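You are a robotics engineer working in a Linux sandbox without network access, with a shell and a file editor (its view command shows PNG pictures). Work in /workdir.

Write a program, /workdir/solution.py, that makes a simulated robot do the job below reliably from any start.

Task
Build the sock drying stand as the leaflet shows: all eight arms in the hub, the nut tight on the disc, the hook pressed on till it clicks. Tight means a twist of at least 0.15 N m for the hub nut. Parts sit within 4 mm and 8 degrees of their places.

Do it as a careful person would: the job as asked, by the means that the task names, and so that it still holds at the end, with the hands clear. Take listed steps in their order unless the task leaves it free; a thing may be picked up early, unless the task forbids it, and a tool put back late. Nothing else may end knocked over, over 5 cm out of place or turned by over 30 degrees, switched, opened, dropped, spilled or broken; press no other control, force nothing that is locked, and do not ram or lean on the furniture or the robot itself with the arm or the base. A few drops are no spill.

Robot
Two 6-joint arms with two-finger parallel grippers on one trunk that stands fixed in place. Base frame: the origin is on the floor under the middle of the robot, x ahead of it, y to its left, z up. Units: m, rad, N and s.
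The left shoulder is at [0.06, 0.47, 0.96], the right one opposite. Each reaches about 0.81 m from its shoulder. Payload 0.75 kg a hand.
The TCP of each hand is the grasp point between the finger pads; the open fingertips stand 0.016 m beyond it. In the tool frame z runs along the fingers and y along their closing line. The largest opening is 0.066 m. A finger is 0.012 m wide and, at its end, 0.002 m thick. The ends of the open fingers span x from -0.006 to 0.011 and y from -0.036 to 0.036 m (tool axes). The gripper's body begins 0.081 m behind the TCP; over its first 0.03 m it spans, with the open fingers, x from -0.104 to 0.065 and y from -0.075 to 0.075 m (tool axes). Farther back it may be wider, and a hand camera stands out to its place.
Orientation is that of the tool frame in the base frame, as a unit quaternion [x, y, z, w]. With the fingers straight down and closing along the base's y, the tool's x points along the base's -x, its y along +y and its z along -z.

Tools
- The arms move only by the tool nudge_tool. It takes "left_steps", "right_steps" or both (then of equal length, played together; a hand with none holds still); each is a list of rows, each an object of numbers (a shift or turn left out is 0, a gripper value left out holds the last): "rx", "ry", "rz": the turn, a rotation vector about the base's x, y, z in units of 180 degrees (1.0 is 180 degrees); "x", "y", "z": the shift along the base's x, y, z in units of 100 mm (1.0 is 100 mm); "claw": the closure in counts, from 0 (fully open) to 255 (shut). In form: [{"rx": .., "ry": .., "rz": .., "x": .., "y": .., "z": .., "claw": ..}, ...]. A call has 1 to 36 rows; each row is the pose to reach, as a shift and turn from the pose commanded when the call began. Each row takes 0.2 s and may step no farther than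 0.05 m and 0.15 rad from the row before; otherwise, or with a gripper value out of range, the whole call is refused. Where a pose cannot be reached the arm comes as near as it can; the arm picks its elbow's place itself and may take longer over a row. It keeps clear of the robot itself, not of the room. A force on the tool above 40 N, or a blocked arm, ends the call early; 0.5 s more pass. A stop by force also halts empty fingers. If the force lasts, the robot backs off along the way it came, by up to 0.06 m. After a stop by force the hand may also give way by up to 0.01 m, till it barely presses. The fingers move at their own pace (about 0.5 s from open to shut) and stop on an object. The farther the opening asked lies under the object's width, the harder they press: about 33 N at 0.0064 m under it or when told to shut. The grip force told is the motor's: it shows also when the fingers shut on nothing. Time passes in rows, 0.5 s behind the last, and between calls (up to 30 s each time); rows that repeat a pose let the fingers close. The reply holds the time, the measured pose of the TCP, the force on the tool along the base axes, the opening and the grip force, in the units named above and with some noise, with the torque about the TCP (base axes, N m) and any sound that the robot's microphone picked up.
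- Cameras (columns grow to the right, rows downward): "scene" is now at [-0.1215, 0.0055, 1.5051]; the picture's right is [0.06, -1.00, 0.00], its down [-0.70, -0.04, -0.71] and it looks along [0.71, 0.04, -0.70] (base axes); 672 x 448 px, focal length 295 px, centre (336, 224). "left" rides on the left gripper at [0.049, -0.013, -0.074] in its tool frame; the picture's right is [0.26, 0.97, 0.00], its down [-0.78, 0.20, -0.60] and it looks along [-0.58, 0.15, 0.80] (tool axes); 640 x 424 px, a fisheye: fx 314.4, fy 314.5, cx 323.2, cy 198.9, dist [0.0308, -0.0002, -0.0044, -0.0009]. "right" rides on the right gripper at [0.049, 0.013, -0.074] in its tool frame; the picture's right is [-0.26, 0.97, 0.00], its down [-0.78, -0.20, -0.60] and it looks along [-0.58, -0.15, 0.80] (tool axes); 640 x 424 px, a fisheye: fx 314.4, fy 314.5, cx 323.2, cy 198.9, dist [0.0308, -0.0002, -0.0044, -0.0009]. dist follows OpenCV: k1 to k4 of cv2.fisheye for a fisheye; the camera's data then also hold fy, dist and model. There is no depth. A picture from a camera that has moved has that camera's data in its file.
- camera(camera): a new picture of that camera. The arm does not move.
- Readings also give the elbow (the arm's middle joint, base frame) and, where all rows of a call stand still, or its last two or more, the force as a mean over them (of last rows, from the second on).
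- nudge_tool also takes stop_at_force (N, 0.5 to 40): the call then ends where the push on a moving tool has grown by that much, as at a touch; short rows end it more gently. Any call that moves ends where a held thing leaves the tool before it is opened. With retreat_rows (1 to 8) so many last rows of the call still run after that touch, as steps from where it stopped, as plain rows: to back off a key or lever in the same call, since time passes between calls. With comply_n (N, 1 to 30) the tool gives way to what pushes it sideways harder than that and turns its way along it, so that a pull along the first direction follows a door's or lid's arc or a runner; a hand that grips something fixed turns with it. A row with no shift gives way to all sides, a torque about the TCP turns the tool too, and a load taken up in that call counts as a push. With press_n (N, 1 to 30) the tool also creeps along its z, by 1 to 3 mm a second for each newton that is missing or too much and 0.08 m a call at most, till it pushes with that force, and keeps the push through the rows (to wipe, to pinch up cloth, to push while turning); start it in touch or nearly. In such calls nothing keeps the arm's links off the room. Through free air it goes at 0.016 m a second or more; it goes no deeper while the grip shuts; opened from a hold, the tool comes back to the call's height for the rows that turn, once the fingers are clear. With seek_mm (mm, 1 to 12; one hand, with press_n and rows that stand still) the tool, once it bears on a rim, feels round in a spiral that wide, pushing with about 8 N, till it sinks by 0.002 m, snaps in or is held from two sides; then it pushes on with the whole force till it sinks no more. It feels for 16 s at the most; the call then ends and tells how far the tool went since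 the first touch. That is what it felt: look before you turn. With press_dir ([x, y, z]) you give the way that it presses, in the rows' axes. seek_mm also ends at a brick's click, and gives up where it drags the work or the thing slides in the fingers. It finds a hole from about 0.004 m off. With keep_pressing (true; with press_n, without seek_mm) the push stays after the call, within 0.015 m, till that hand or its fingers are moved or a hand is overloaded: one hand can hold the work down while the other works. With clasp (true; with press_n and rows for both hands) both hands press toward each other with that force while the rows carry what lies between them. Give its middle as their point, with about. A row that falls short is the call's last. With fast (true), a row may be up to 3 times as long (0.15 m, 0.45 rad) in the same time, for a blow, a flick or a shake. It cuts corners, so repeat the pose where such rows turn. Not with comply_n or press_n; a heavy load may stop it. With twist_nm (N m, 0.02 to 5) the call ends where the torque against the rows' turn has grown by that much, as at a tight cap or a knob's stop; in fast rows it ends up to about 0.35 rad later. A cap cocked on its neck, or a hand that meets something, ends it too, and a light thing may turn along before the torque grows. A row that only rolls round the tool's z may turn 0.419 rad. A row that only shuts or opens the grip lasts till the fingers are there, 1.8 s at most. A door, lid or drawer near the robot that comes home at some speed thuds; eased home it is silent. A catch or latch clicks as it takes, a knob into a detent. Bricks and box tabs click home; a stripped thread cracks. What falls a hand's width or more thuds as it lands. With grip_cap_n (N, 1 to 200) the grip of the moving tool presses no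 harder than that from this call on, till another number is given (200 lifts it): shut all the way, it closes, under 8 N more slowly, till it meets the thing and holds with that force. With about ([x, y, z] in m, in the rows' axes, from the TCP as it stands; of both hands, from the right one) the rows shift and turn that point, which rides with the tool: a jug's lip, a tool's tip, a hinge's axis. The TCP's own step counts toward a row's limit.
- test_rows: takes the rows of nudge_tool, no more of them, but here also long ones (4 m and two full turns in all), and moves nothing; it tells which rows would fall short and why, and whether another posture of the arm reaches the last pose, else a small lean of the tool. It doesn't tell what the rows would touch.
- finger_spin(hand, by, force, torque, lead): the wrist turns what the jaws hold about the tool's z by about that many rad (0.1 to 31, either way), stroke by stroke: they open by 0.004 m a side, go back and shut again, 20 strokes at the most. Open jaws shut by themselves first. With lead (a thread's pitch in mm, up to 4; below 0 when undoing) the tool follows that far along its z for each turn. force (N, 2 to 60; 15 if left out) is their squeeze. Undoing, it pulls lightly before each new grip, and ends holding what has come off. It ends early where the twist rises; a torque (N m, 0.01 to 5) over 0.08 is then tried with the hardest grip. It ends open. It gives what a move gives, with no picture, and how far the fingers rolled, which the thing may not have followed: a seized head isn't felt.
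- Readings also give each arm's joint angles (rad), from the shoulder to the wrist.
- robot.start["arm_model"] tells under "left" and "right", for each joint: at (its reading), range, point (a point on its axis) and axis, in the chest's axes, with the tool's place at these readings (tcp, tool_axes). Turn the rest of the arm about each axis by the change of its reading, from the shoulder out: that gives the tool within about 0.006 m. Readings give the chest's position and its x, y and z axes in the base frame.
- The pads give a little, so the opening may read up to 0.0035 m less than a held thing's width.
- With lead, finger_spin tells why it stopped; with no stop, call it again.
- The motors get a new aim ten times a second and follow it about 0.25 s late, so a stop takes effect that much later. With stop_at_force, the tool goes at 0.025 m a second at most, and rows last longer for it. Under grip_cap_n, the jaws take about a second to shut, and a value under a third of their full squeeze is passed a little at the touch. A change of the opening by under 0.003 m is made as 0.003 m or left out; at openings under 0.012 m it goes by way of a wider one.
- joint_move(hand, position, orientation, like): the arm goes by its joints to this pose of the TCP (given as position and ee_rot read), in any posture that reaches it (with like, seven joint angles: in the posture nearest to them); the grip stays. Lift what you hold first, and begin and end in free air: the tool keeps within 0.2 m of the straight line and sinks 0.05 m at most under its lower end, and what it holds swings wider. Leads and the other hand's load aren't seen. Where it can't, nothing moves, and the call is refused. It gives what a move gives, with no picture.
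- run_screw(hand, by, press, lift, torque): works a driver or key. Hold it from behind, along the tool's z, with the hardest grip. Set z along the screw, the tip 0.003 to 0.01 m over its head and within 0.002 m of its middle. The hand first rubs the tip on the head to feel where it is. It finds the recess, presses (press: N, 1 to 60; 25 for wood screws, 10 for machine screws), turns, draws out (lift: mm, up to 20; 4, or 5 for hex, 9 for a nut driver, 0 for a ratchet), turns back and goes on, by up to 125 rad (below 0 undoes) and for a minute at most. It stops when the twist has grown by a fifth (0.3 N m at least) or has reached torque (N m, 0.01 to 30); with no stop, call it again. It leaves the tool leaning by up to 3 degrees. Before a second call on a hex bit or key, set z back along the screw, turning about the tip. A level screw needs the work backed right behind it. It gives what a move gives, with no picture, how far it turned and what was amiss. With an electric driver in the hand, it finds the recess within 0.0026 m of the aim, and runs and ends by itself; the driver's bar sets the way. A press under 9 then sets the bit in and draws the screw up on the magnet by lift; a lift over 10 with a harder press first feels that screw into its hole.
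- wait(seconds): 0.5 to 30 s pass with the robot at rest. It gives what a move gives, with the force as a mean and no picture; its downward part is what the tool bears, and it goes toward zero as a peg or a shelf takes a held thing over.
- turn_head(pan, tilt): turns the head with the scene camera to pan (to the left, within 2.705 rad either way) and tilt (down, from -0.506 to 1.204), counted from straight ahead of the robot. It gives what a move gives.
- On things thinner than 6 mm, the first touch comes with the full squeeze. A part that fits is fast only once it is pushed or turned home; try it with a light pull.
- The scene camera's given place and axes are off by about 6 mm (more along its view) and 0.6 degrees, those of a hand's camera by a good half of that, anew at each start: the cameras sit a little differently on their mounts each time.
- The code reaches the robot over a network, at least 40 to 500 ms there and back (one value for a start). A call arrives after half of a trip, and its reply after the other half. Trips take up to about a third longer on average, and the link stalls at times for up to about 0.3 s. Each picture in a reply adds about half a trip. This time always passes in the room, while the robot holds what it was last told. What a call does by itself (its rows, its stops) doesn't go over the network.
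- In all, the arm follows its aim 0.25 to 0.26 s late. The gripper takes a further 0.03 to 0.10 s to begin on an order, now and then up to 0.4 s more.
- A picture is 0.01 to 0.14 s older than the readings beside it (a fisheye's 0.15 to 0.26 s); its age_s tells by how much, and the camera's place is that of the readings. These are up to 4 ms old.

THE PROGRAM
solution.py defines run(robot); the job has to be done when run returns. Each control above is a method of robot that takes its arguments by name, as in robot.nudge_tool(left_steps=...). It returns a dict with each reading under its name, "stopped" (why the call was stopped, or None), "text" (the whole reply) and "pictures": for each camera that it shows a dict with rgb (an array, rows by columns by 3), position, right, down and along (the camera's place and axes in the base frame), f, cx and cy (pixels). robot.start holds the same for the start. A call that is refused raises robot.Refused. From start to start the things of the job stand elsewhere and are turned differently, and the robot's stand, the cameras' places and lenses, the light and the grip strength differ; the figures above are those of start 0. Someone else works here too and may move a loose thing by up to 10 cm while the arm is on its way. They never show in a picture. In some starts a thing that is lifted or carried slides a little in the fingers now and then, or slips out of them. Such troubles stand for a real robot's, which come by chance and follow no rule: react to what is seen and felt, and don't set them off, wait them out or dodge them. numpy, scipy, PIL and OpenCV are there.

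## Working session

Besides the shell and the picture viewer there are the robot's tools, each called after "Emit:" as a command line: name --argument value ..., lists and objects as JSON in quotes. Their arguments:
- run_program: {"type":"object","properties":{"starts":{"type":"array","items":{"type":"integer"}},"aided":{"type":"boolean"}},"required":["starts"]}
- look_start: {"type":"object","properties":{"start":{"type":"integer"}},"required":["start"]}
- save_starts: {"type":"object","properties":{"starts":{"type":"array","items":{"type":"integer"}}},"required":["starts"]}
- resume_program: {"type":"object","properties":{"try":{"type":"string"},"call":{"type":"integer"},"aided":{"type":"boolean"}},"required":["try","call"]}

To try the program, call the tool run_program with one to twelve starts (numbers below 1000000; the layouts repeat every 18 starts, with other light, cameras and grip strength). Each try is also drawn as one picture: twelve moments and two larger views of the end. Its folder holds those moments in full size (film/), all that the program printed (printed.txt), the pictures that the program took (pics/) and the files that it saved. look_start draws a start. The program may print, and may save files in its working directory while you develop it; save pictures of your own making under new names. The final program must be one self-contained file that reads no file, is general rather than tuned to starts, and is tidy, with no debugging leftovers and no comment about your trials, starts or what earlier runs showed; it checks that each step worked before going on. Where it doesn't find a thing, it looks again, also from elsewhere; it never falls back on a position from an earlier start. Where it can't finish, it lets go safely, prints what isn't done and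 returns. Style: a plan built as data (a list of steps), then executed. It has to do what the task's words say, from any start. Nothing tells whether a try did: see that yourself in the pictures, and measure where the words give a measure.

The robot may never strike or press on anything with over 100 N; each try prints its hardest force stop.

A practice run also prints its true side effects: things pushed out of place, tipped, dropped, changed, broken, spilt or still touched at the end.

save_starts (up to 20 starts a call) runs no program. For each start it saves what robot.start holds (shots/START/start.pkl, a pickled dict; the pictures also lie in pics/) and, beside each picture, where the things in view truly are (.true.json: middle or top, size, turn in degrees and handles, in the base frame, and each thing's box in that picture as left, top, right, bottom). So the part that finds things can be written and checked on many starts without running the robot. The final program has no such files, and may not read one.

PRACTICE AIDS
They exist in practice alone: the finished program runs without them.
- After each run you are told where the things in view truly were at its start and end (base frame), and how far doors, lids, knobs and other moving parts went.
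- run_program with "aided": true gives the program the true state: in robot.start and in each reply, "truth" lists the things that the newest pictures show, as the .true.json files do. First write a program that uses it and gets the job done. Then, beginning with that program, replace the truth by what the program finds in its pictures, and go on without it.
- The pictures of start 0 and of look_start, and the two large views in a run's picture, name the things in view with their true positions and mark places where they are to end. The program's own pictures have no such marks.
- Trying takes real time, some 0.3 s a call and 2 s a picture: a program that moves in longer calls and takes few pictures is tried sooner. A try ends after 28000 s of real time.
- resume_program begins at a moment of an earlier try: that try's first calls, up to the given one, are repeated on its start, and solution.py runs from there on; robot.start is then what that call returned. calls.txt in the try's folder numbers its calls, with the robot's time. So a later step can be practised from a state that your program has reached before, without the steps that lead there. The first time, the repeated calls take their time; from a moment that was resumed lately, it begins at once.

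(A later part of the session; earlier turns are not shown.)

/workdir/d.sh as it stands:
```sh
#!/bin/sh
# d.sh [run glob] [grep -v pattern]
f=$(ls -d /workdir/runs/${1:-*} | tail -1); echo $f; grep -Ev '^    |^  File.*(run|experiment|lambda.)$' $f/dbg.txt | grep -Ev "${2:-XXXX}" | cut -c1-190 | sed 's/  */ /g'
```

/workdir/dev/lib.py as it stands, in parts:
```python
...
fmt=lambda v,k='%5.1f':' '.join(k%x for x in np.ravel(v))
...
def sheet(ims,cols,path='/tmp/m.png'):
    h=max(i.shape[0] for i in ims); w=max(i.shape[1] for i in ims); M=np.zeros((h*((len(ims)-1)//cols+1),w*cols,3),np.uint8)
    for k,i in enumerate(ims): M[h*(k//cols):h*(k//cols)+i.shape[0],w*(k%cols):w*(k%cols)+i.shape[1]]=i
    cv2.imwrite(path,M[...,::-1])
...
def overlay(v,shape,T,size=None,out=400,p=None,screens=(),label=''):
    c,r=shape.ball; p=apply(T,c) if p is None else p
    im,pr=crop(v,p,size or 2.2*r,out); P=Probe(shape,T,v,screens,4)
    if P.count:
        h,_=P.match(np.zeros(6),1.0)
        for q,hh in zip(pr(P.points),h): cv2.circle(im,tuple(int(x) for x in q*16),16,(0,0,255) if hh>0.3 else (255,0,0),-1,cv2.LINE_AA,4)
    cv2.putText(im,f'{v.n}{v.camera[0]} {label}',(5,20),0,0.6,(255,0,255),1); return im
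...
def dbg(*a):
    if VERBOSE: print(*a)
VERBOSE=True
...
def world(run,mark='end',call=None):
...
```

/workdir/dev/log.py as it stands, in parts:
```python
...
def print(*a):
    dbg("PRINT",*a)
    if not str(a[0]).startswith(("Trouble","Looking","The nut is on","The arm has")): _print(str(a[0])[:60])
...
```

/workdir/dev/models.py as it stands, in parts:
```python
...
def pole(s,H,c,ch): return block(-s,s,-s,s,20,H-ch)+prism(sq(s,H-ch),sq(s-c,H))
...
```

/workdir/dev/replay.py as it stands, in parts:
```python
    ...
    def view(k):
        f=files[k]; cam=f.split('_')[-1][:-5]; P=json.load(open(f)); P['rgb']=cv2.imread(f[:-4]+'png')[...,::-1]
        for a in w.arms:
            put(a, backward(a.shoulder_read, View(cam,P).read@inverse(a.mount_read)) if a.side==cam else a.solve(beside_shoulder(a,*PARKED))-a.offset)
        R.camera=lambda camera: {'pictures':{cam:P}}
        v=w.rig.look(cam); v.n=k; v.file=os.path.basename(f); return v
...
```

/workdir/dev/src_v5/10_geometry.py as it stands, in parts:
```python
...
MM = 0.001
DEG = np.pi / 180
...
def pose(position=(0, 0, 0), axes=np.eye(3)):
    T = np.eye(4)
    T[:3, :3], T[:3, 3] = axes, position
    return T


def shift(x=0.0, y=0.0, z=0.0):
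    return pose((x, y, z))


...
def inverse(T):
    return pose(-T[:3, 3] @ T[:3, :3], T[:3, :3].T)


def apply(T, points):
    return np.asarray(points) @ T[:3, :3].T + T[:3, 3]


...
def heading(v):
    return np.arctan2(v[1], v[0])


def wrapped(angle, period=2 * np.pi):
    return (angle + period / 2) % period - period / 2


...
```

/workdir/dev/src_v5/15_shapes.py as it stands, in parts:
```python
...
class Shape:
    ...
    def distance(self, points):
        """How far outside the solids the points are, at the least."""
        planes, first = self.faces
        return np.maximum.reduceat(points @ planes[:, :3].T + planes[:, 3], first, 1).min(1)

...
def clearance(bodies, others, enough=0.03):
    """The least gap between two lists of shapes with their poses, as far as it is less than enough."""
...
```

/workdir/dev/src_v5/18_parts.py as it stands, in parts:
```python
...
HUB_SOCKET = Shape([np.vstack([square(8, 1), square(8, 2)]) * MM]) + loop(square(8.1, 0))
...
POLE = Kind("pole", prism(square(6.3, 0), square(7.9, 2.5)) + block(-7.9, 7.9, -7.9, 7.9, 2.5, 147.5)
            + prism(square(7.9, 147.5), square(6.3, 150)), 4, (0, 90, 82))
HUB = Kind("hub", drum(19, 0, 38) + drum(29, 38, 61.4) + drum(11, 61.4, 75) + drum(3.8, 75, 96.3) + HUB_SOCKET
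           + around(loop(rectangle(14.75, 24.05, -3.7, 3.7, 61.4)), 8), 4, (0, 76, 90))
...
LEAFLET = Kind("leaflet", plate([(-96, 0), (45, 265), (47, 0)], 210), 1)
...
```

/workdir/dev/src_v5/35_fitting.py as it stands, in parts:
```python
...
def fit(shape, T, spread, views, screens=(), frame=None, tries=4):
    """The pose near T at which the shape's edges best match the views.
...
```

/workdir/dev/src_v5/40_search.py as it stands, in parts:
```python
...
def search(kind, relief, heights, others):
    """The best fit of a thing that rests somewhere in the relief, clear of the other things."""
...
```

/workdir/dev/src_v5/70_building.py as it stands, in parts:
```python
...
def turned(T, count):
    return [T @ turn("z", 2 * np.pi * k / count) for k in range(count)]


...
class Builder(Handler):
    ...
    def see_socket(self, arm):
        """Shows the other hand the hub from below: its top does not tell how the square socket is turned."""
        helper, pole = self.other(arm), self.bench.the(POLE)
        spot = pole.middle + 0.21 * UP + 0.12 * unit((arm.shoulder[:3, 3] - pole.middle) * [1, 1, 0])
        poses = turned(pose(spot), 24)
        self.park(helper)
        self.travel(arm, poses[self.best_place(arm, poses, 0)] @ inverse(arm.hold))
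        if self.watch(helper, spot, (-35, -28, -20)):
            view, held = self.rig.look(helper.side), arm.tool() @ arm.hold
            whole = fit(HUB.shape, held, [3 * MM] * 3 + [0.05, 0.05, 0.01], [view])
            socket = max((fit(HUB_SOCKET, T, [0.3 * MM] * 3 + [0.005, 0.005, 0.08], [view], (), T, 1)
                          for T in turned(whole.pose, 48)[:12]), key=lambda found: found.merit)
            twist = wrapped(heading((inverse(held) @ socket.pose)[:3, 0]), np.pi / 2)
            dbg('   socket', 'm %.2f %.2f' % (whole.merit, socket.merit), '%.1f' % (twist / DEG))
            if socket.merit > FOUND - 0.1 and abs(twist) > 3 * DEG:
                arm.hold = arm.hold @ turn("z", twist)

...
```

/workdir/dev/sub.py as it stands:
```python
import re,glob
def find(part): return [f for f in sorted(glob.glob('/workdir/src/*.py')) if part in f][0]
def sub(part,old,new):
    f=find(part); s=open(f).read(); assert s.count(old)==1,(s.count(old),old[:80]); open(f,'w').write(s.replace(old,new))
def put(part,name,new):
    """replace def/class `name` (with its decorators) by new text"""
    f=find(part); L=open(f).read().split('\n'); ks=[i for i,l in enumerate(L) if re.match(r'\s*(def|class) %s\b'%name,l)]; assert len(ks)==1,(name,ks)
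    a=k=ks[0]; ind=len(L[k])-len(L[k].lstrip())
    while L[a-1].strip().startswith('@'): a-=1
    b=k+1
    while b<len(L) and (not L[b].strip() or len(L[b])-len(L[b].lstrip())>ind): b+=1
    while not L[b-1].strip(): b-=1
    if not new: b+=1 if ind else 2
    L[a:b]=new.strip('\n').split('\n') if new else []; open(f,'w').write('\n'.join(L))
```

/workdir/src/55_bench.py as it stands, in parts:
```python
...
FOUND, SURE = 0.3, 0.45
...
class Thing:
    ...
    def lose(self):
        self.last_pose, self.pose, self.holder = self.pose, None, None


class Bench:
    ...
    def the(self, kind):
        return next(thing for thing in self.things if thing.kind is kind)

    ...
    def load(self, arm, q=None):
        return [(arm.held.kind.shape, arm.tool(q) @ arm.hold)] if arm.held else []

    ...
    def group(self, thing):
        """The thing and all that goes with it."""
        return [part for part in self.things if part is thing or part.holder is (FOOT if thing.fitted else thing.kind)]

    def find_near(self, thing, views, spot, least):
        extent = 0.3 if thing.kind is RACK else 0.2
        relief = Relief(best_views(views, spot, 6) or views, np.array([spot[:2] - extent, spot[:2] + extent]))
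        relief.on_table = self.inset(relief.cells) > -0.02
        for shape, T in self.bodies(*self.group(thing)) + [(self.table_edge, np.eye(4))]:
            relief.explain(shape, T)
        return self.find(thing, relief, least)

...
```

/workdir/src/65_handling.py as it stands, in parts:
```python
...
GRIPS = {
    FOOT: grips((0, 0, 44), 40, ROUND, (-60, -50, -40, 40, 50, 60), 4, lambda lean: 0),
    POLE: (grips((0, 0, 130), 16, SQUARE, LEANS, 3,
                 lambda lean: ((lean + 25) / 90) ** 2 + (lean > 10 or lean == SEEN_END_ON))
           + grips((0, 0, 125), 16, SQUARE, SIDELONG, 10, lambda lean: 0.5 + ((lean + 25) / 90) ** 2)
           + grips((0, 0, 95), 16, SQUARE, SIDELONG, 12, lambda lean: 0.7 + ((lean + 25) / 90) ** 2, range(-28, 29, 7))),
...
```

```bash
cd /workdir; ./d.sh "065_start100" "settled|drag|^.[0-9]* v[0-9]* [0-9]*s. $" | sed -n '/STEP pole/,$p' | head -42; echo; ./d.sh "065_start109" "^.[0-9]* v[0-9]* [0-9]*s. $" | sed -n '/STEP hub/,$p' | head -85 | cut -c1-140
```

```text
[82 v32 168s] STEP pole into the foot
[82 v32 168s] sits 127.0 -339.6 -6.7 -5.9 -0.1 -1447.0
[82 v32 168s] foot from 385.1 58.8 747.2 to None [0.524, 0.621] inset 140
[82 v32 168s] fetch pole (0.3030083144761365, 1, 8, [0, 3])
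[82 v32 168s] grasp pole right lean 40 x up 0.64 skew 0 cost 0.0
[82 v32 168s] travel left [0, 1] 0.52 -0.39 1.83 -0.00 1.70 -0.01 room 23 30 1
[83 v32 176s] travel right [0, 1] 0.09 0.65 1.22 0.70 1.42 1.29 room 30 24 1
[85 v33 180s] refit pole m 0.52 s 61 -0.3 -1.1 -0.5 -4.1 7.9 2.8 
[90 v33 187s] shut 0.0149 24.7 -0.0 -0.5 -0.9 1.5 4.8 -0.6
[92 v33 191s] PRINT Trouble with 'pole into the foot': TEST drop.
[92 v33 191s] MARK fail92
[93 v33 192s] PRINT The pole has slipped.
[93 v33 192s] travel right [0, 14, 1] -0.16 0.52 1.56 0.99 1.33 1.06 room 24 30 1
[95 v34 195s] travel right [0, 23, 1] 0.49 0.30 1.57 0.04 1.20 0.74 room 30 30 1
[97 v35 199s] travel right [0, 1] 0.57 0.73 0.86 -0.06 1.51 2.15 room 30 30 1
[99 v36 203s] refit pole m 0.51 s 183 -2.8 -0.8 0.4 -1.4 0.4 -5.6 
[99 v36 203s] wider m 0.35 s 142 -3.0 -0.8 4.7 -45.1 223.9 -16.4
[99 v36 203s] refit pole m 0.35 s 142 -3.0 -0.8 4.7 -45.1 223.9 -16.4 
[99 v36 203s] refit pole m 0.23 s 85 -3.6 4.1 -10.2 -95.8 -8.2 -105.4 
[99 v36 203s] wider m 0.31 s 128 -3.6 0.6 8.8 44.9 -215.6 -36.6
[99 v36 203s] refit pole m 0.31 s 128 -3.6 0.6 8.8 44.9 -215.6 -36.6 
[99 v36 203s] wider m 0.31 s 105 -2.5 6.5 -3.5 122.6 22.2 -140.9
[99 v36 203s] refit pole m 0.31 s 105 -2.5 6.5 -3.5 122.6 22.2 -140.9 
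[99 v36 203s] refit pole m 0.31 s 136 1.2 -0.0 -1.1 1.9 -23.0 -9.7 
[99 v36 203s] search pole m 0.52 s 74 747.4 -246.7 756.5 0.52
[99 v36 203s] sits 335.4 -334.8 -6.2 231.5 -2178.5 -2180.8
[99 v36 203s] foot from 385.1 58.8 747.2 to None [0.524, 0.621] inset 140
[99 v36 203s] fetch pole None
[99 v36 203s] pick False
[99 v36 203s] PRINT Trouble with 'pole into the foot': no grip brings the pole to its place.
[99 v36 203s] MARK fail99
[99 v36 203s] travel right [0, 1] 0.21 0.65 1.28 0.89 0.76 1.18 room 30 30 1
[101 v37 213s] travel right [0, 1] 0.65 0.74 1.09 -0.39 0.73 2.30 room 30 30 1
[103 v38 216s] travel right [0, 1] 0.04 0.59 1.35 1.02 0.69 2.45 room 30 30 1
[105 v39 221s] refit pole m 0.44 s 69 -2.7 -0.6 0.4 1.2 -1.9 -2.9 
[105 v39 221s] wider m 0.39 s 51 -1.6 -2.0 5.6 -85.8 176.9 -12.1
[105 v39 221s] refit pole m 0.39 s 51 -1.6 -2.0 5.6 -85.8 176.9 -12.1 
[105 v39 221s] wider m 0.45 s 70 -3.3 -0.1 -11.7 -213.6 -39.8 -7.3
[105 v39 221s] refit pole m 0.45 s 70 -3.3 -0.1 -11.7 -213.6 -39.8 -7.3 
[105 v39 221s] wider m 0.39 s 62 -3.2 -0.5 0.6 49.8 -219.6 -7.8
[105 v39 221s] refit pole m 0.39 s 62 -3.2 -0.5 0.6 49.8 -219.6 -7.8 
[105 v39 221s] wider m 0.40 s 68 -2.2 -1.5 5.1 211.1 32.3 -2.3

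[140 v43 300s] STEP hub onto the pole
[140 v43 300s] fetch hub (1.494743785982235, 1, 307, [0, 1])
[140 v43 300s] grasp hub right lean 50 x up 0.77 skew 0 cost 0.2
[140 v43 300s] travel left [0, 1] 0.52 -0.39 1.83 0.00 1.70 -0.00 room 30 30 1
[141 v43 307s] travel right [0, 14, 1] 0.31 0.83 1.28 1.12 0.58 1.60 room 14 11 1
[143 v44 311s] refit hub m 0.60 s 194 -0.0 -0.4 -0.6 -5.2 6.9 4.0 
[145 v44 314s] settled 0 -0.4 1.3 1.4 -1.3 -3.1 3.9 | trim 2 -2 -0 -3 0 -0
[147 v44 317s] settled 0 0.4 -0.1 0.3 3.9 1.3 -2.5 | trim 1 -2 -1 2 1 -1
[148 v44 319s] shut 0.057 32.8 -0.2 0.6 -0.4 -0.2 0.5 -1.5
[150 v44 322s] PRINT Trouble with 'hub onto the pole': TEST drop.
[150 v44 322s] MARK fail150
[151 v44 324s] travel right [0, 1] 0.79 0.33 1.22 0.69 1.01 2.15 room 18 30 1
[152 v44 328s] travel left [0, 19, 1] -1.46 0.73 1.64 2.00 1.75 -1.42 room 30 30 1
[154 v45 337s] socket m 0.18 0.00 -22.7
[154 v45 337s] travel left [0, 9, 1] 0.52 -0.39 1.83 0.00 1.70 -0.00 room 30 30 1
[155 v45 346s] travel right [0, 1] 0.89 0.75 0.87 0.46 0.73 2.52 room 30 28 1
[156 v45 349s] travel left [0, 1] -0.25 0.47 2.20 -2.02 1.28 1.65 room 30 25 1
[159 v47 355s] wider m 0.56 s 258 0.4 4.0 -19.7 51.1 -9.3 6.2
[159 v47 355s] refit hub m 0.56 s 258 0.4 4.0 -19.7 51.1 -9.3 6.2 
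[159 v47 355s] refit pole m 0.55 s 87 -0.7 -0.3 -0.5 -2.1 0.7 -0.3 
[163 v47 362s] settled 2 0.1 0.0 -0.1 2.0 -11.1 6.1 | trim 1 -8 -4 -2 4 1
[164 v48 362s] travel left [0, 7, 25, 1] -1.43 0.55 1.74 1.35 1.45 -2.29 room 25 30 1
[168 v50 378s] refit hub m 0.54 s 312 0.3 -0.2 -0.1 -3.4 -4.9 0.7 
[168 v50 378s] refit pole m 0.59 s 136 -0.7 1.1 -0.0 -0.3 -0.2 -0.2 
[172 v50 384s] settled 3 0.5 1.2 1.9 14.9 -10.9 -5.0 | trim 1 -7 8 -1 -3 5
[173 v50 385s] feel 0.0 0.0 | 1.0 0.8 0.3 9.2 1.2 -8.4 [-1.9 -3. 0.2]
[174 v50 387s] feel -0.7 0.7 | 1.1 1.8 -0.2 7.8 -1.9 -19.2 [4. 3.9 5.1]
[175 v50 388s] feel 0.1 -1.4 | -0.5 -0.3 0.3 3.5 0.5 16.0 [-9.3 -9.2 0.5]
[176 v50 389s] feel 1.1 1.4 | 2.6 1.0 -0.2 5.9 0.6 -25.3 [-4.7 -7.6 1.2]
[177 v50 390s] feel -2.0 -0.3 | 0.1 0.0 0.3 3.1 -5.1 18.7 [-0.4 0.3 2.1]
[178 v50 392s] feel 1.9 -1.2 | 1.1 -0.0 0.3 4.3 0.3 -30.9 [ 8.9 11.4 3.6]
[179 v50 393s] feel -0.6 2.4 | -0.4 1.7 0.2 1.6 -0.1 28.3 [-8.9 -9.9 0.8]
[180 v50 394s] feel -1.2 -2.3 | -1.7 -1.1 0.2 8.9 0.2 -37.0 [10. 11.6 3.1]
[181 v50 396s] feel 2.7 1.0 | -0.5 2.8 0.0 1.3 0.4 37.0 [-10.3 -10.2 1.6]
[182 v50 397s] feel -2.8 1.1 | -2.8 1.1 0.2 0.7 -1.3 -45.9 [10. 12.3 3.1]
[183 v50 398s] feel 1.3 -2.9 | -2.3 -1.2 0.2 2.4 3.3 38.9 [-8.6 -9.7 0.4]
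[184 v50 400s] feel 1.0 3.2 | 2.1 4.9 0.4 7.9 -0.9 -50.1 [1.5 2.7 4. ]
[185 v50 401s] feel -3.0 -1.7 | -1.9 -2.4 0.8 2.4 0.3 34.8 [ 9.5 12.6 2.8]
[186 v50 402s] feel 3.5 -0.8 | -0.2 0.6 0.4 5.8 7.4 -48.1 [8.3 9.7 2.7]
[187 v50 404s] TEXT ['stopped (right hand): the held thing left the tool; the commanded pose is now the measured one']
[187 v50 404s] PRINT Trouble with 'hub onto the pole': stopped (right hand): the held thing left the tool; the commanded pose is now the mea
[187 v50 404s] MARK fail187
[188 v50 405s] TEXT ['heard: thud, thud, thud']
[189 v50 406s] PRINT The hub has slipped.
[191 v50 409s] travel right [0, 1] -0.54 -0.38 1.81 0.01 1.70 -0.01 room 18 30 1
[192 v50 415s] travel left [0, 1] -0.96 0.09 1.79 0.17 0.76 -2.27 room 30 30 1
[194 v51 419s] travel left [0, 23, 1] -0.43 0.28 1.52 -0.53 1.39 -0.23 room 30 30 1
[196 v52 425s] travel left [0, 2, 1] -0.29 0.49 1.30 -0.80 1.32 -2.05 room 30 30 1
[198 v53 430s] stand m 0.50 s 466 0.7 -1.2 0.9 -4.3 0.2 8.2
[198 v53 430s] travel left [0, 1] -0.08 0.33 1.90 -1.39 1.35 -1.92 room 30 30 1
[200 v54 436s] travel left [0, 1] -0.34 0.17 1.79 -0.98 1.02 -2.34 room 30 30 1
[202 v55 439s] refit hub m 0.03 s 20 -3.0 -3.1 -1.1 -18.4 8.7 -25.4 
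[202 v55 439s] travel left [0, 14, 1] -0.29 0.55 1.40 -0.84 1.21 -1.92 room 30 27 1
[204 v56 442s] travel left [0, 7, 1] -0.71 0.09 2.01 -0.45 0.64 -1.09 room 24 27 1
[206 v57 448s] travel left [0, 21, 1] -1.08 0.67 1.07 0.25 1.41 -1.90 room 27 30 1
[208 v58 452s] refit hub m 0.24 s 118 -5.5 3.4 -5.5 7.3 118.8 -9.7 
[208 v58 452s] search hub m 0.24 s 122 441.1 115.6 897.6 0.23
[208 v58 452s] travel left [0, 1] -1.12 0.26 1.65 0.02 1.17 -1.39 room 30 30 1
[210 v59 457s] travel left [0, 1] -0.38 0.09 2.20 -1.05 1.02 -0.42 room 30 30 1
[212 v60 461s] travel left [0, 21, 1] -1.06 0.66 0.99 0.07 1.48 -2.64 room 30 30 1
[214 v61 466s] refit hub m 0.19 s 121 -0.7 1.8 -5.8 15.3 124.7 26.7 
[214 v61 466s] search hub m 0.24 s 188 402.1 116.2 788.3 0.24
[214 v61 466s] travel left [0, 25, 1] -0.30 0.53 1.45 -0.85 0.82 -2.29 room 30 30 1
[216 v62 475s] travel left [0, 24, 14, 1] -0.91 0.44 1.31 0.27 0.94 -2.50 room 30 30 1
[218 v63 480s] travel left [0, 25, 1] -0.21 0.15 2.26 -1.92 0.74 -0.72 room 30 30 1
[220 v64 487s] refit hub m 0.09 s 86 0.3 -2.9 2.4 30.9 13.6 1.1 
[220 v64 487s] search hub m 0.24 s 82 426.1 -62.0 765.5 0.24
[220 v64 487s] travel left [0, 1] 0.67 -0.07 2.48 -0.92 1.31 -0.67 room 30 30 1
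[222 v65 494s] travel left [0, 1] 0.19 0.36 1.73 -0.62 1.56 -1.34 room 30 30 1
[224 v66 497s] travel left [0, 1] -0.33 0.36 1.56 -0.24 1.55 -1.70 room 30 30 1
[226 v67 500s] refit hub m 0.09 s 54 2.2 3.9 10.3 -25.2 45.6 -59.3 
[226 v67 500s] search hub m 0.32 s 103 400.4 198.1 793.3 0.32
[226 v67 500s] travel left [0, 1] 0.26 0.51 1.47 -0.85 1.20 -1.88 room 30 30 1
[228 v68 506s] travel left [0, 1] -0.40 0.43 1.38 0.02 1.26 -1.45 room 30 30 1
[230 v69 511s] travel left [0, 1] 0.12 0.30 1.70 -0.55 1.23 -0.10 room 30 30 1
[232 v70 514s] refit hub m 0.06 s 9 0.2 0.3 8.9 142.0 85.2 -4.9 
[232 v70 514s] search hub m 0.24 s 43 623.9 415.5 752.5 0.24
[232 v70 514s] travel left [0, 1] 0.52 -0.39 1.83 0.00 1.70 -0.00 room 30 30 1
[233 v70 520s] travel right [0, 1] 0.22 0.39 1.73 0.72 1.55 0.18 room 30 30 1
[235 v71 524s] travel right [0, 1] 0.64 -0.23 2.37 0.62 0.73 0.66 room 30 30 1
[237 v72 527s] travel right [0, 1] 1.07 0.23 1.69 -0.06 1.15 1.87 room 30 30 1
[239 v73 531s] refit hub m 0.10 s 39 -4.1 1.9 9.7 -114.7 54.6 -36.7 
[239 v73 531s] search hub m 0.10 s 39 442.9 114.0 912.9 0.06
[239 v73 531s] travel right [0, 1] 0.76 0.35 1.61 -0.25 0.67 2.39 room 30 30 1
[241 v74 536s] travel right [0, 1] 0.17 0.48 1.50 0.87 0.89 2.18 room 30 30 1
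```

```bash
cd /workdir && cat > /tmp/t.py <<'EOF'
exec(open('/workdir/dev/lib.py').read())
L,V,D=load('065_start100'); w=world('065_start100','fail99'); b=w.bench; pole=b.the(POLE)
ims=[overlay(v,POLE.shape,pole.last_pose,0.3,330) for v in V[34:37]]
print('clearance to leaflet',clearance([(POLE.shape,pole.last_pose)],[(LEAFLET.shape,b.the(LEAFLET).pose)]), fmt(1e3*apply(inverse(b.the(LEAFLET).pose)@pole.last_pose,np.array([[0,0,0],[0,0,0.15]]))))
L,V,D=load('065_start109'); ims.append(cv2.resize(V[45].rgb,(498,330)))
sheet(ims,4)
EOF
python3 /tmp/t.py; sed -n '/^def evenness/,/^def fallen_arm/p;/^def search/,$p' src/40_search.py; sed -n '/^class Fit/,/^def refine/p;/^def fit/,$p' src/35_fitting.py; sed -n '/def wedged/,/def balance/p' src/55_bench.py
```

```text
clearance to leaflet -0.008176147798185577 -87.3 -212.6   6.4 -87.2 -62.6   6.2
def evenness(shape, T, views, screens):
    """From 0, where only one side of the shape lies on edges, as it would on any straight line, to 1."""
    weaker, both = 0.0, 1e-9
    for probe in (Probe(shape, T, view, screens, 4) for view in views):
        if probe.count > 5:
            offsets, found = probe.pixels - probe.pixels.mean(0), probe.weight * probe.match(np.zeros(6), 0.8)[0]
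            side = offsets @ np.linalg.svd(offsets, full_matrices=False)[2][1] > 0
            weaker, both = weaker + min(found[side].sum(), found[~side].sum()), both + found.sum()
    return 2 * weaker / both


def fallen_arm_guesses(relief, height, others):
def search(kind, relief, heights, others):
    """The best fit of a thing that rests somewhere in the relief, clear of the other things."""
    screens = [(shape, T, -0.5 * MM) for shape, T in others]
    middle, radius = kind.shape.ball
    lean = min(0.1, 0.1 * (0.04 / radius) ** 2)
    spread, tries = [3 * MM] * 3 + [lean, lean, 5 * MM / radius if kind.sides else 0.001], 3
    best, guesses = Fit(None), itertools.chain(*(relief.guesses(kind, rest, heights) for rest in kind.rests))
    if kind is POLE:
        spread, tries = [8 * MM] * 3 + [0.08, 0.08, 0.12], 8
    if kind is PEG_ARM:
        spread, guesses = [4 * MM] * 3 + [0.1] * 3, fallen_arm_guesses(relief, heights[0], others)
    for T in guesses:
        if clearance([(kind.shape, T)], others, 0) < -9.5 * MM:
            continue
        views = best_views(relief.views, apply(T, middle))
        found = fit(kind.shape, T, spread, views, screens, tries=tries)
        if (found.merit > best.merit and found.support > 600 * radius
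                and (kind is FOOT or (teal_share(kind, found.pose, views, screens) > 0.5) == kind.teal)
                and evenness(kind.shape, found.pose, views, screens) > 0.4):
            best = found
    return best


def look_alike(kind, T, views, screens):
    """The best fit among the poses that look much like T: slid along the thing's length, or turned about its axis."""
    changes = [np.eye(4)]
    if kind in (PEG_ARM, POLE):
        changes += [pose(np.eye(3)[2 * (kind is POLE)] * slide * MM) for slide in range(-60, 61, 3)]
    if kind.sides > 1:
        changes += [turn("z", angle * DEG) for angle in range(-180 // kind.sides, 180 // kind.sides, 5)]
    likely = ranked(kind.shape, [T @ change for change in changes], views, screens)[:3]
    return max((fit(kind.shape, T, [1.5 * MM] * 3 + [0.04] * 3, views, screens, tries=1) for T in likely),
               key=lambda found: found.merit)


class Fit:
    pose: np.ndarray
    quality: float = 0.0
    support: float = 0.0
    strays: np.ndarray = None

    @property
    def merit(self):
        """The share of its edges that were found, marked down where they are few."""
        return self.quality * self.support / (self.support + 8)


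def refine(shape, T, views, screens, expected, stiffness, rounds):
def fit(shape, T, spread, views, screens=(), frame=None, tries=4):
    """The pose near T at which the shape's edges best match the views.

    spread tells how far it may shift and turn along the axes of the frame; without one, about its middle."""
    frame = pose(apply(T, shape.ball[0])) if frame is None else frame
    axes = frame[:3, :3]
    factor = np.block([[axes, cross_matrices(frame[:3, 3] - T[:3, 3]) @ axes], [0 * axes, axes]]) * spread
    stiffness = np.linalg.inv(factor @ factor.T)
    draws = np.random.default_rng(0).normal(size=(1500, 6))
    steps, rating, moves = draws @ factor.T, np.zeros(len(draws)), []
    for view in views:
        first = Probe(shape, T, view, screens, 1, stride=3)
        if first.count > 5:
            moves.append(first.by_step[::max(1, first.count // 12)] @ steps.T)
            size = np.sqrt(np.mean(moves[-1] ** 2))
            probe = Probe(shape, T, view, screens, int(min(3 * size + 3, 60)), stride=3)
            rating += probe.rate(steps, int(np.clip(size / 4, 2, 4)))
    if not moves:
        return Fit(T)
    moves, starts = np.vstack(moves), [T]
    for _ in range(tries - 1):
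        best = rating.argmax()
        if rating[best] > 0:
            starts.append(nudged(T, steps[best]))
            rating[np.mean((moves - moves[:, [best]]) ** 2, 0) < 3.0 ** 2] = 0
    rough = [refine(shape, start, views, screens, T, stiffness, [(3, 3, 2, 2), (2, 1.4, 1, 1)])
             for start in starts]
    best = max(rough, key=lambda f: f.support * f.quality - 0.2 * between(T, f.pose) @ stiffness @ between(T, f.pose))
    return refine(shape, best.pose, views, screens, T, stiffness, [(1.6, 1.3, 1, 0.8, 0.8, 0.8)])


    def wedged(self, thing):
        """The poses in which a lost thing may stick: an arm in the pocket that it was at, the pole in its cup's mouth."""
        board, hub = self.the(BOARD).pose, self.the(HUB)
        if thing.kind is PEG_ARM and hub.fitted:
            seats = [hub.pose @ pocket @ turn("y", 0.06) for pocket in POCKETS]
            return [T for T in seats if np.linalg.norm(between(T, thing.last_pose) / np.repeat([0.06, 0.4], 3)) < 1]
        return [board @ T for T in WEDGED_IN_CUP] if thing.kind is POLE and board is not None else []

    def holders(self, thing):
        """The free places of the cup or the rack that are made for this thing."""
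        holder, places = {POLE: (BOARD, [CUP]), PEG_ARM: (RACK, RACK_SLOTS)}.get(thing.kind, (BOARD, []))
        if self.the(holder).pose is None:
            return []
        taken = [T[:3, 3] for shape, T in self.bodies(thing) if shape is thing.kind.shape]
        places = [self.the(holder).pose @ place for place in places]
        return [(holder, T) for T in places if all(np.linalg.norm(T[:3, 3] - other) > 0.015 for other in taken)]

    def balance_colours(self, views):
```

View /tmp/m.png

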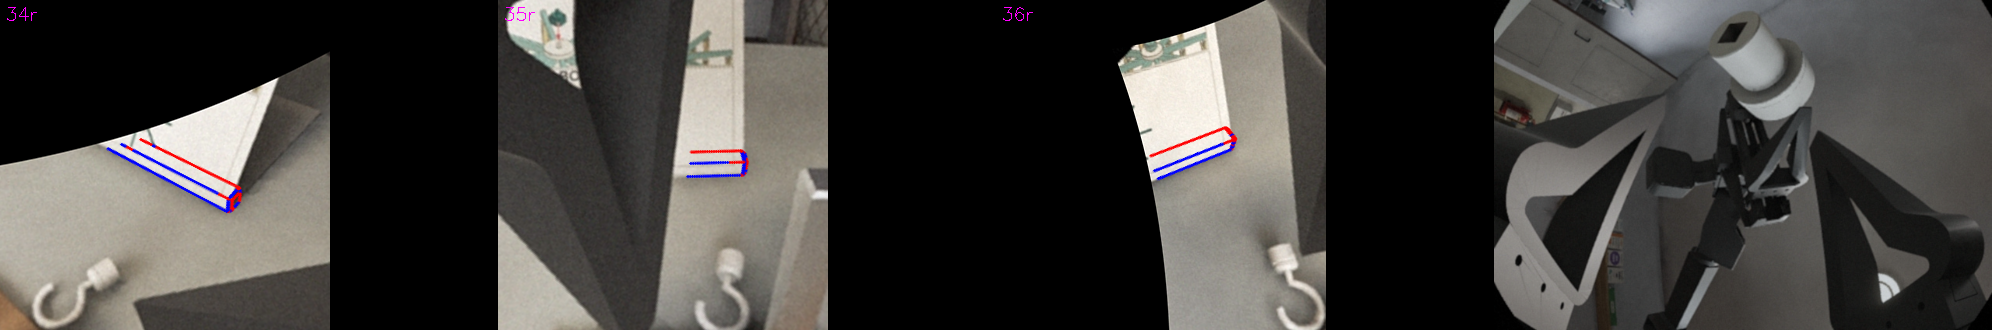

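```bash
cd /workdir && python3 - <<'EOF'
exec(open('dev/sub.py').read())
sub('40_','''        if (found.merit > best.merit and found.support > 600 * radius
''','''        buried = kind is POLE and any(shape.distance(apply(inverse(U) @ found.pose, [middle])) < 0 for shape, U in others)
        if (found.merit > best.merit and found.support > 600 * radius and not buried
''')
sub('70_','''            whole = fit(HUB.shape, held, [3 * MM] * 3 + [0.05, 0.05, 0.01], [view])
''','''            whole = max((fit(HUB.shape, shift(z=-slide * MM) @ held, [3 * MM] * 3 + [0.05, 0.05, 0.01], [view])
                         for slide in (0, 9, 18)), key=lambda found: found.merit)
''')
EOF
cat > /tmp/t.py <<'EOF'
exec(open('/workdir/dev/lib.py').read())
import re
L,V,D=load('065_start100'); w=world('065_start100','fail92'); b=w.bench; pole=b.the(POLE)
for a in w.arms: a.held=None
pole.lose(); VERBOSE=False
print(b.find_near(pole,V[34:37],np.r_[pole.last_pose[:2,3],b.height],SURE),pole.middle)
for d in sorted(glob.glob('/workdir/runs/06[45]*'))+sorted(glob.glob('/workdir/runs/058*')):
    run=os.path.basename(d); txt=open(d+'/dbg.txt').read()
    ms=re.findall(r'\[(\d+) v(\d+) \d+s\]    socket (.*)',txt)
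    if not ms: continue
    L,V,D=load(run); w=world(run,'pole'); g=int(re.search(r'fetch hub \([\d.]+, (\d), (\d+)',txt).group(2)); side=int(re.search(r'fetch hub \([\d.]+, (\d)',txt).group(1))
    c,k,old=ms[0]; view=V[int(k)]; held=view.hands[side][0]@inverse(GRIPS[HUB][g].pose); out=[]
    for slide in (0,9,18):
        whole=fit(HUB.shape,shift(z=-slide*MM)@held,[3*MM]*3+[0.05,0.05,0.01],[view])
        socket = max((fit(HUB_SOCKET, T, [0.3 * MM] * 3 + [0.005, 0.005, 0.08], [view], (), T, 1) for T in turned(whole.pose, 48)[:12]), key=lambda found: found.merit)
        out.append('%.2f z%5.1f %.2f %5.1f'%(whole.merit,1e3*(whole.pose[2,3]-held[2,3]),socket.merit,wrapped(heading((inverse(held) @ socket.pose)[:3, 0]), np.pi / 2)/DEG))
    print(run,old,' | ',' | '.join(out))
EOF
python3 /tmp/t.py
```

```text
True [ 0.5374 -0.2699  0.8306]
064_start101 m 0.65 0.63 -2.0  |  0.64 z  1.5 0.62  -2.0 | 0.65 z  0.4 0.61   0.0 | 0.17 z-19.2 0.03  15.1
064_start102 m 0.40 0.53 44.4  |  0.41 z  1.2 0.52  29.3 | 0.42 z -0.1 0.52  29.6 | 0.15 z-14.8 0.07  28.9
064_start106 m 0.58 0.60 -0.2  |  0.49 z  1.4 0.61  44.7 | 0.49 z  0.2 0.60 -44.9 | 0.16 z-14.7 0.04  22.4
064_start107 m 0.62 0.55 -3.5  |  0.61 z -0.1 0.55  -0.7 | 0.61 z -1.2 0.56  -0.7 | 0.19 z-14.3 0.14  -6.9
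064_start109 m 0.46 0.58 -44.9  |  0.55 z  0.9 0.58   0.1 | 0.56 z -0.2 0.57   0.0 | 0.11 z-17.3 0.04 -30.6
064_start96 m 0.60 0.58 -0.6  |  0.60 z -0.2 0.56  -0.6 | 0.59 z -1.5 0.52  -3.1 | 0.18 z-15.8 0.12   0.1
065_start106 m 0.49 0.57 44.9  |  0.50 z  0.2 0.57  44.9 | 0.50 z -0.9 0.57  44.9 | 0.13 z-19.2 0.03   1.0
065_start109 m 0.18 0.00 -22.7  |  0.17 z  5.7 0.00   0.3 | 0.52 z-16.6 0.58 -45.0 | 0.52 z-17.4 0.60 -44.8
065_start96 m 0.22 0.00 7.8  |  0.22 z  1.2 0.00  14.7 | 0.60 z-19.6 0.55  -0.3 | 0.60 z-20.4 0.54  -0.4
065_start99 m 0.20 0.02 1.7  |  0.21 z -0.7 0.01   5.5 | 0.54 z-21.8 0.60  41.0 | 0.54 z-22.5 0.61  41.1
058_start1026 m 0.56 0.63 0.3  |  0.50 z -0.3 0.61 -14.5 | 0.49 z -1.7 0.62 -14.6 | 0.11 z-15.5 0.01 -14.9
058_start1028 m 0.60 0.56 -0.5  |  0.59 z -0.4 0.56  -0.6 | 0.60 z -1.6 0.58  -0.3 | 0.19 z-24.9 0.00  15.9
058_start42 m 0.42 0.57 41.9  |  0.42 z -0.7 0.57  41.9 | 0.41 z -2.1 0.57  44.5 | 0.21 z -7.3 0.02  -7.5
058_start68 m 0.62 0.60 44.7  |  0.63 z  2.7 0.60  44.7 | 0.62 z  1.5 0.58  44.5 | 0.16 z-19.9 0.01   8.3
058_start89 m 0.53 0.60 -44.8  |  0.53 z -0.5 0.60 -44.8 | 0.53 z -1.7 0.60 -44.8 | 0.37 z -6.7 0.34 -44.0
```

```bash
cd /workdir && python3 - <<'EOF'
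import glob,re,numpy as np
n=0
for f in sorted(glob.glob('runs/0[3-6]*/dbg.txt')):
    t=open(f).read()
    if 'hub onto the pole\': TEST drop' in t or "hub onto the pole': test drop" in t: continue
    m=re.search(r'socket m (\S+) (\S+).*?refit hub m (\S+) s \S+\s+(\S+)\s+(\S+)\s+(\S+)\s+(\S+)\s+(\S+)',t,re.S)
    if m:
        n+=1; v=np.array(m.groups(),float)
        if np.linalg.norm(v[3:6])>4 or v[0]<0.33: print(f[5:18],v)
print(n)
EOF
```

```text
031_start24/d [  0.57   0.57   0.6    2.7    0.6   -4.7   24.6  -48.8 ]
031_start31/d [  0.53   0.57   0.6    1.3   -0.6   -4.3   -0.4  -14.5 ]
032_start31/d [ 0.44  0.62  0.56 -4.1   2.8  -9.2  42.1  72.3 ]
033_start43/d [ 0.65  0.6   0.58  0.5   8.8  -8.8  90.2  -6.4 ]
037_start50/d [  0.51   0.62   0.6    2.     1.1   -4.6   17.8  -16.3 ]
038_start54/d [  0.6    0.59   0.58   6.     3.7   -4.6   34.3  -49.9 ]
039_start63/d [  0.59   0.63   0.57   2.9    1.6  -11.4   23.8  -31.7 ]
047_start1091 [  0.6    0.64   0.58   3.8    3.7   -9.3   33.3  -28.4 ]
054_start87/d [  0.56   0.65   0.57   2.2   -1.4   -3.1  -12.7  -36.4 ]
057_start1026 [  0.49   0.61   0.55   5.7    4.2  -12.    44.8  -59.  ]
057_start42/d [ 0.43  0.59  0.53 -1.5   1.8  -4.5  12.1  16.9 ]
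058_start89/d [  0.53   0.6    0.53   3.     9.1   -4.9  128.7  -37.  ]
81
```

```bash
cd /workdir && sed -i 's/for slide in (0, 9, 18))/for slide in (0, 15))/' src/70_building.py && ./build.sh && awk 'length>124' solution.py; grep -n -i -E "dbg|truth|debug|open\(|pickle|TODO|TEST" solution.py | head; python3 dev/unused.py; diff dev/final_v5.py solution.py; cp solution.py dev/final_v6.py; rm -rf dev/src_v6; cp -r src dev/src_v6; md5sum solution.py
```

```text
15:from scipy.sparse.csgraph import connected_components, shortest_path
1116:    """The robot: its latest readings, its two arms and its cameras."""
1479:            toward = shortest_path(lengths, indices=1, return_predecessors=True)[1]
unused globals ['__add__']
attrs set()
undefined {'refusal', 'failure'}
871c871,872
<         if (found.merit > best.merit and found.support > 600 * radius
---
>         buried = kind is POLE and any(shape.distance(apply(inverse(U) @ found.pose, [middle])) < 0 for shape, U in others)
>         if (found.merit > best.merit and found.support > 600 * radius and not buried
1223,1224c1224,1231
<         """What the hands keep clear of on their way: the known things, and those that may still hang on the stand."""
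<         return self.bodies() + [(thing.kind.shape, thing.last_pose) for thing in filter(self.lost_on_stand, self.things)]
---
>         """What the hands keep clear of on their way: the known things, and lost ones where they stood or would land."""
>         known, lost = self.bodies(), []
>         for thing in self.things:
>             shape, T = thing.kind.shape, thing.last_pose
>             if thing.pose is None and T is not None:
>                 in_the_air = self.room([(shape, T)], known) > 0.01
>                 lost.append((shape, shift(z=in_the_air * (self.height - apply(T, shape.corners)[:, 2].min())) @ T))
>         return known + lost
1526,1528c1533,1535
<         busy = self.other(arm).bodies() + list(keep_from)
<         others = self.bench.obstacles() + busy + self.bench.load(self.other(arm))
<         screens = [(shape, T, 0) for shape, T in others]
---
>         busy = self.other(arm).bodies() + self.bench.load(self.other(arm)) + list(keep_from)
>         others = self.bench.obstacles() + busy
>         screens = [(shape, T, 0) for shape, T in self.bench.bodies() + busy]
1622a1630
> ASLANT = [side + slant for side in (90, 270) for slant in (-20, -10, 10, 20)]
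1629c1637
<            + grips((0, 0, 95), 16, SQUARE, SIDELONG, 12, lambda lean: 0.7 + ((lean + 25) / 90) ** 2, SKEWS)),
---
>            + grips((0, 0, 95), 16, SQUARE, SIDELONG, 12, lambda lean: 0.7 + ((lean + 25) / 90) ** 2, range(-28, 29, 7))),
1635a1644
>            + grips((0, 0, 12.5), 18, ASLANT, SIDELONG, 12.5, lambda lean: 6, SKEWS[::2])
2175c2184,2185
<             whole = fit(HUB.shape, held, [3 * MM] * 3 + [0.05, 0.05, 0.01], [view])
---
>             whole = max((fit(HUB.shape, shift(z=-slide * MM) @ held, [3 * MM] * 3 + [0.05, 0.05, 0.01], [view])
>                          for slide in (0, 15)), key=lambda found: found.merit)
8957c72d60f6fd6a592e6c393e8d9640  solution.py
```

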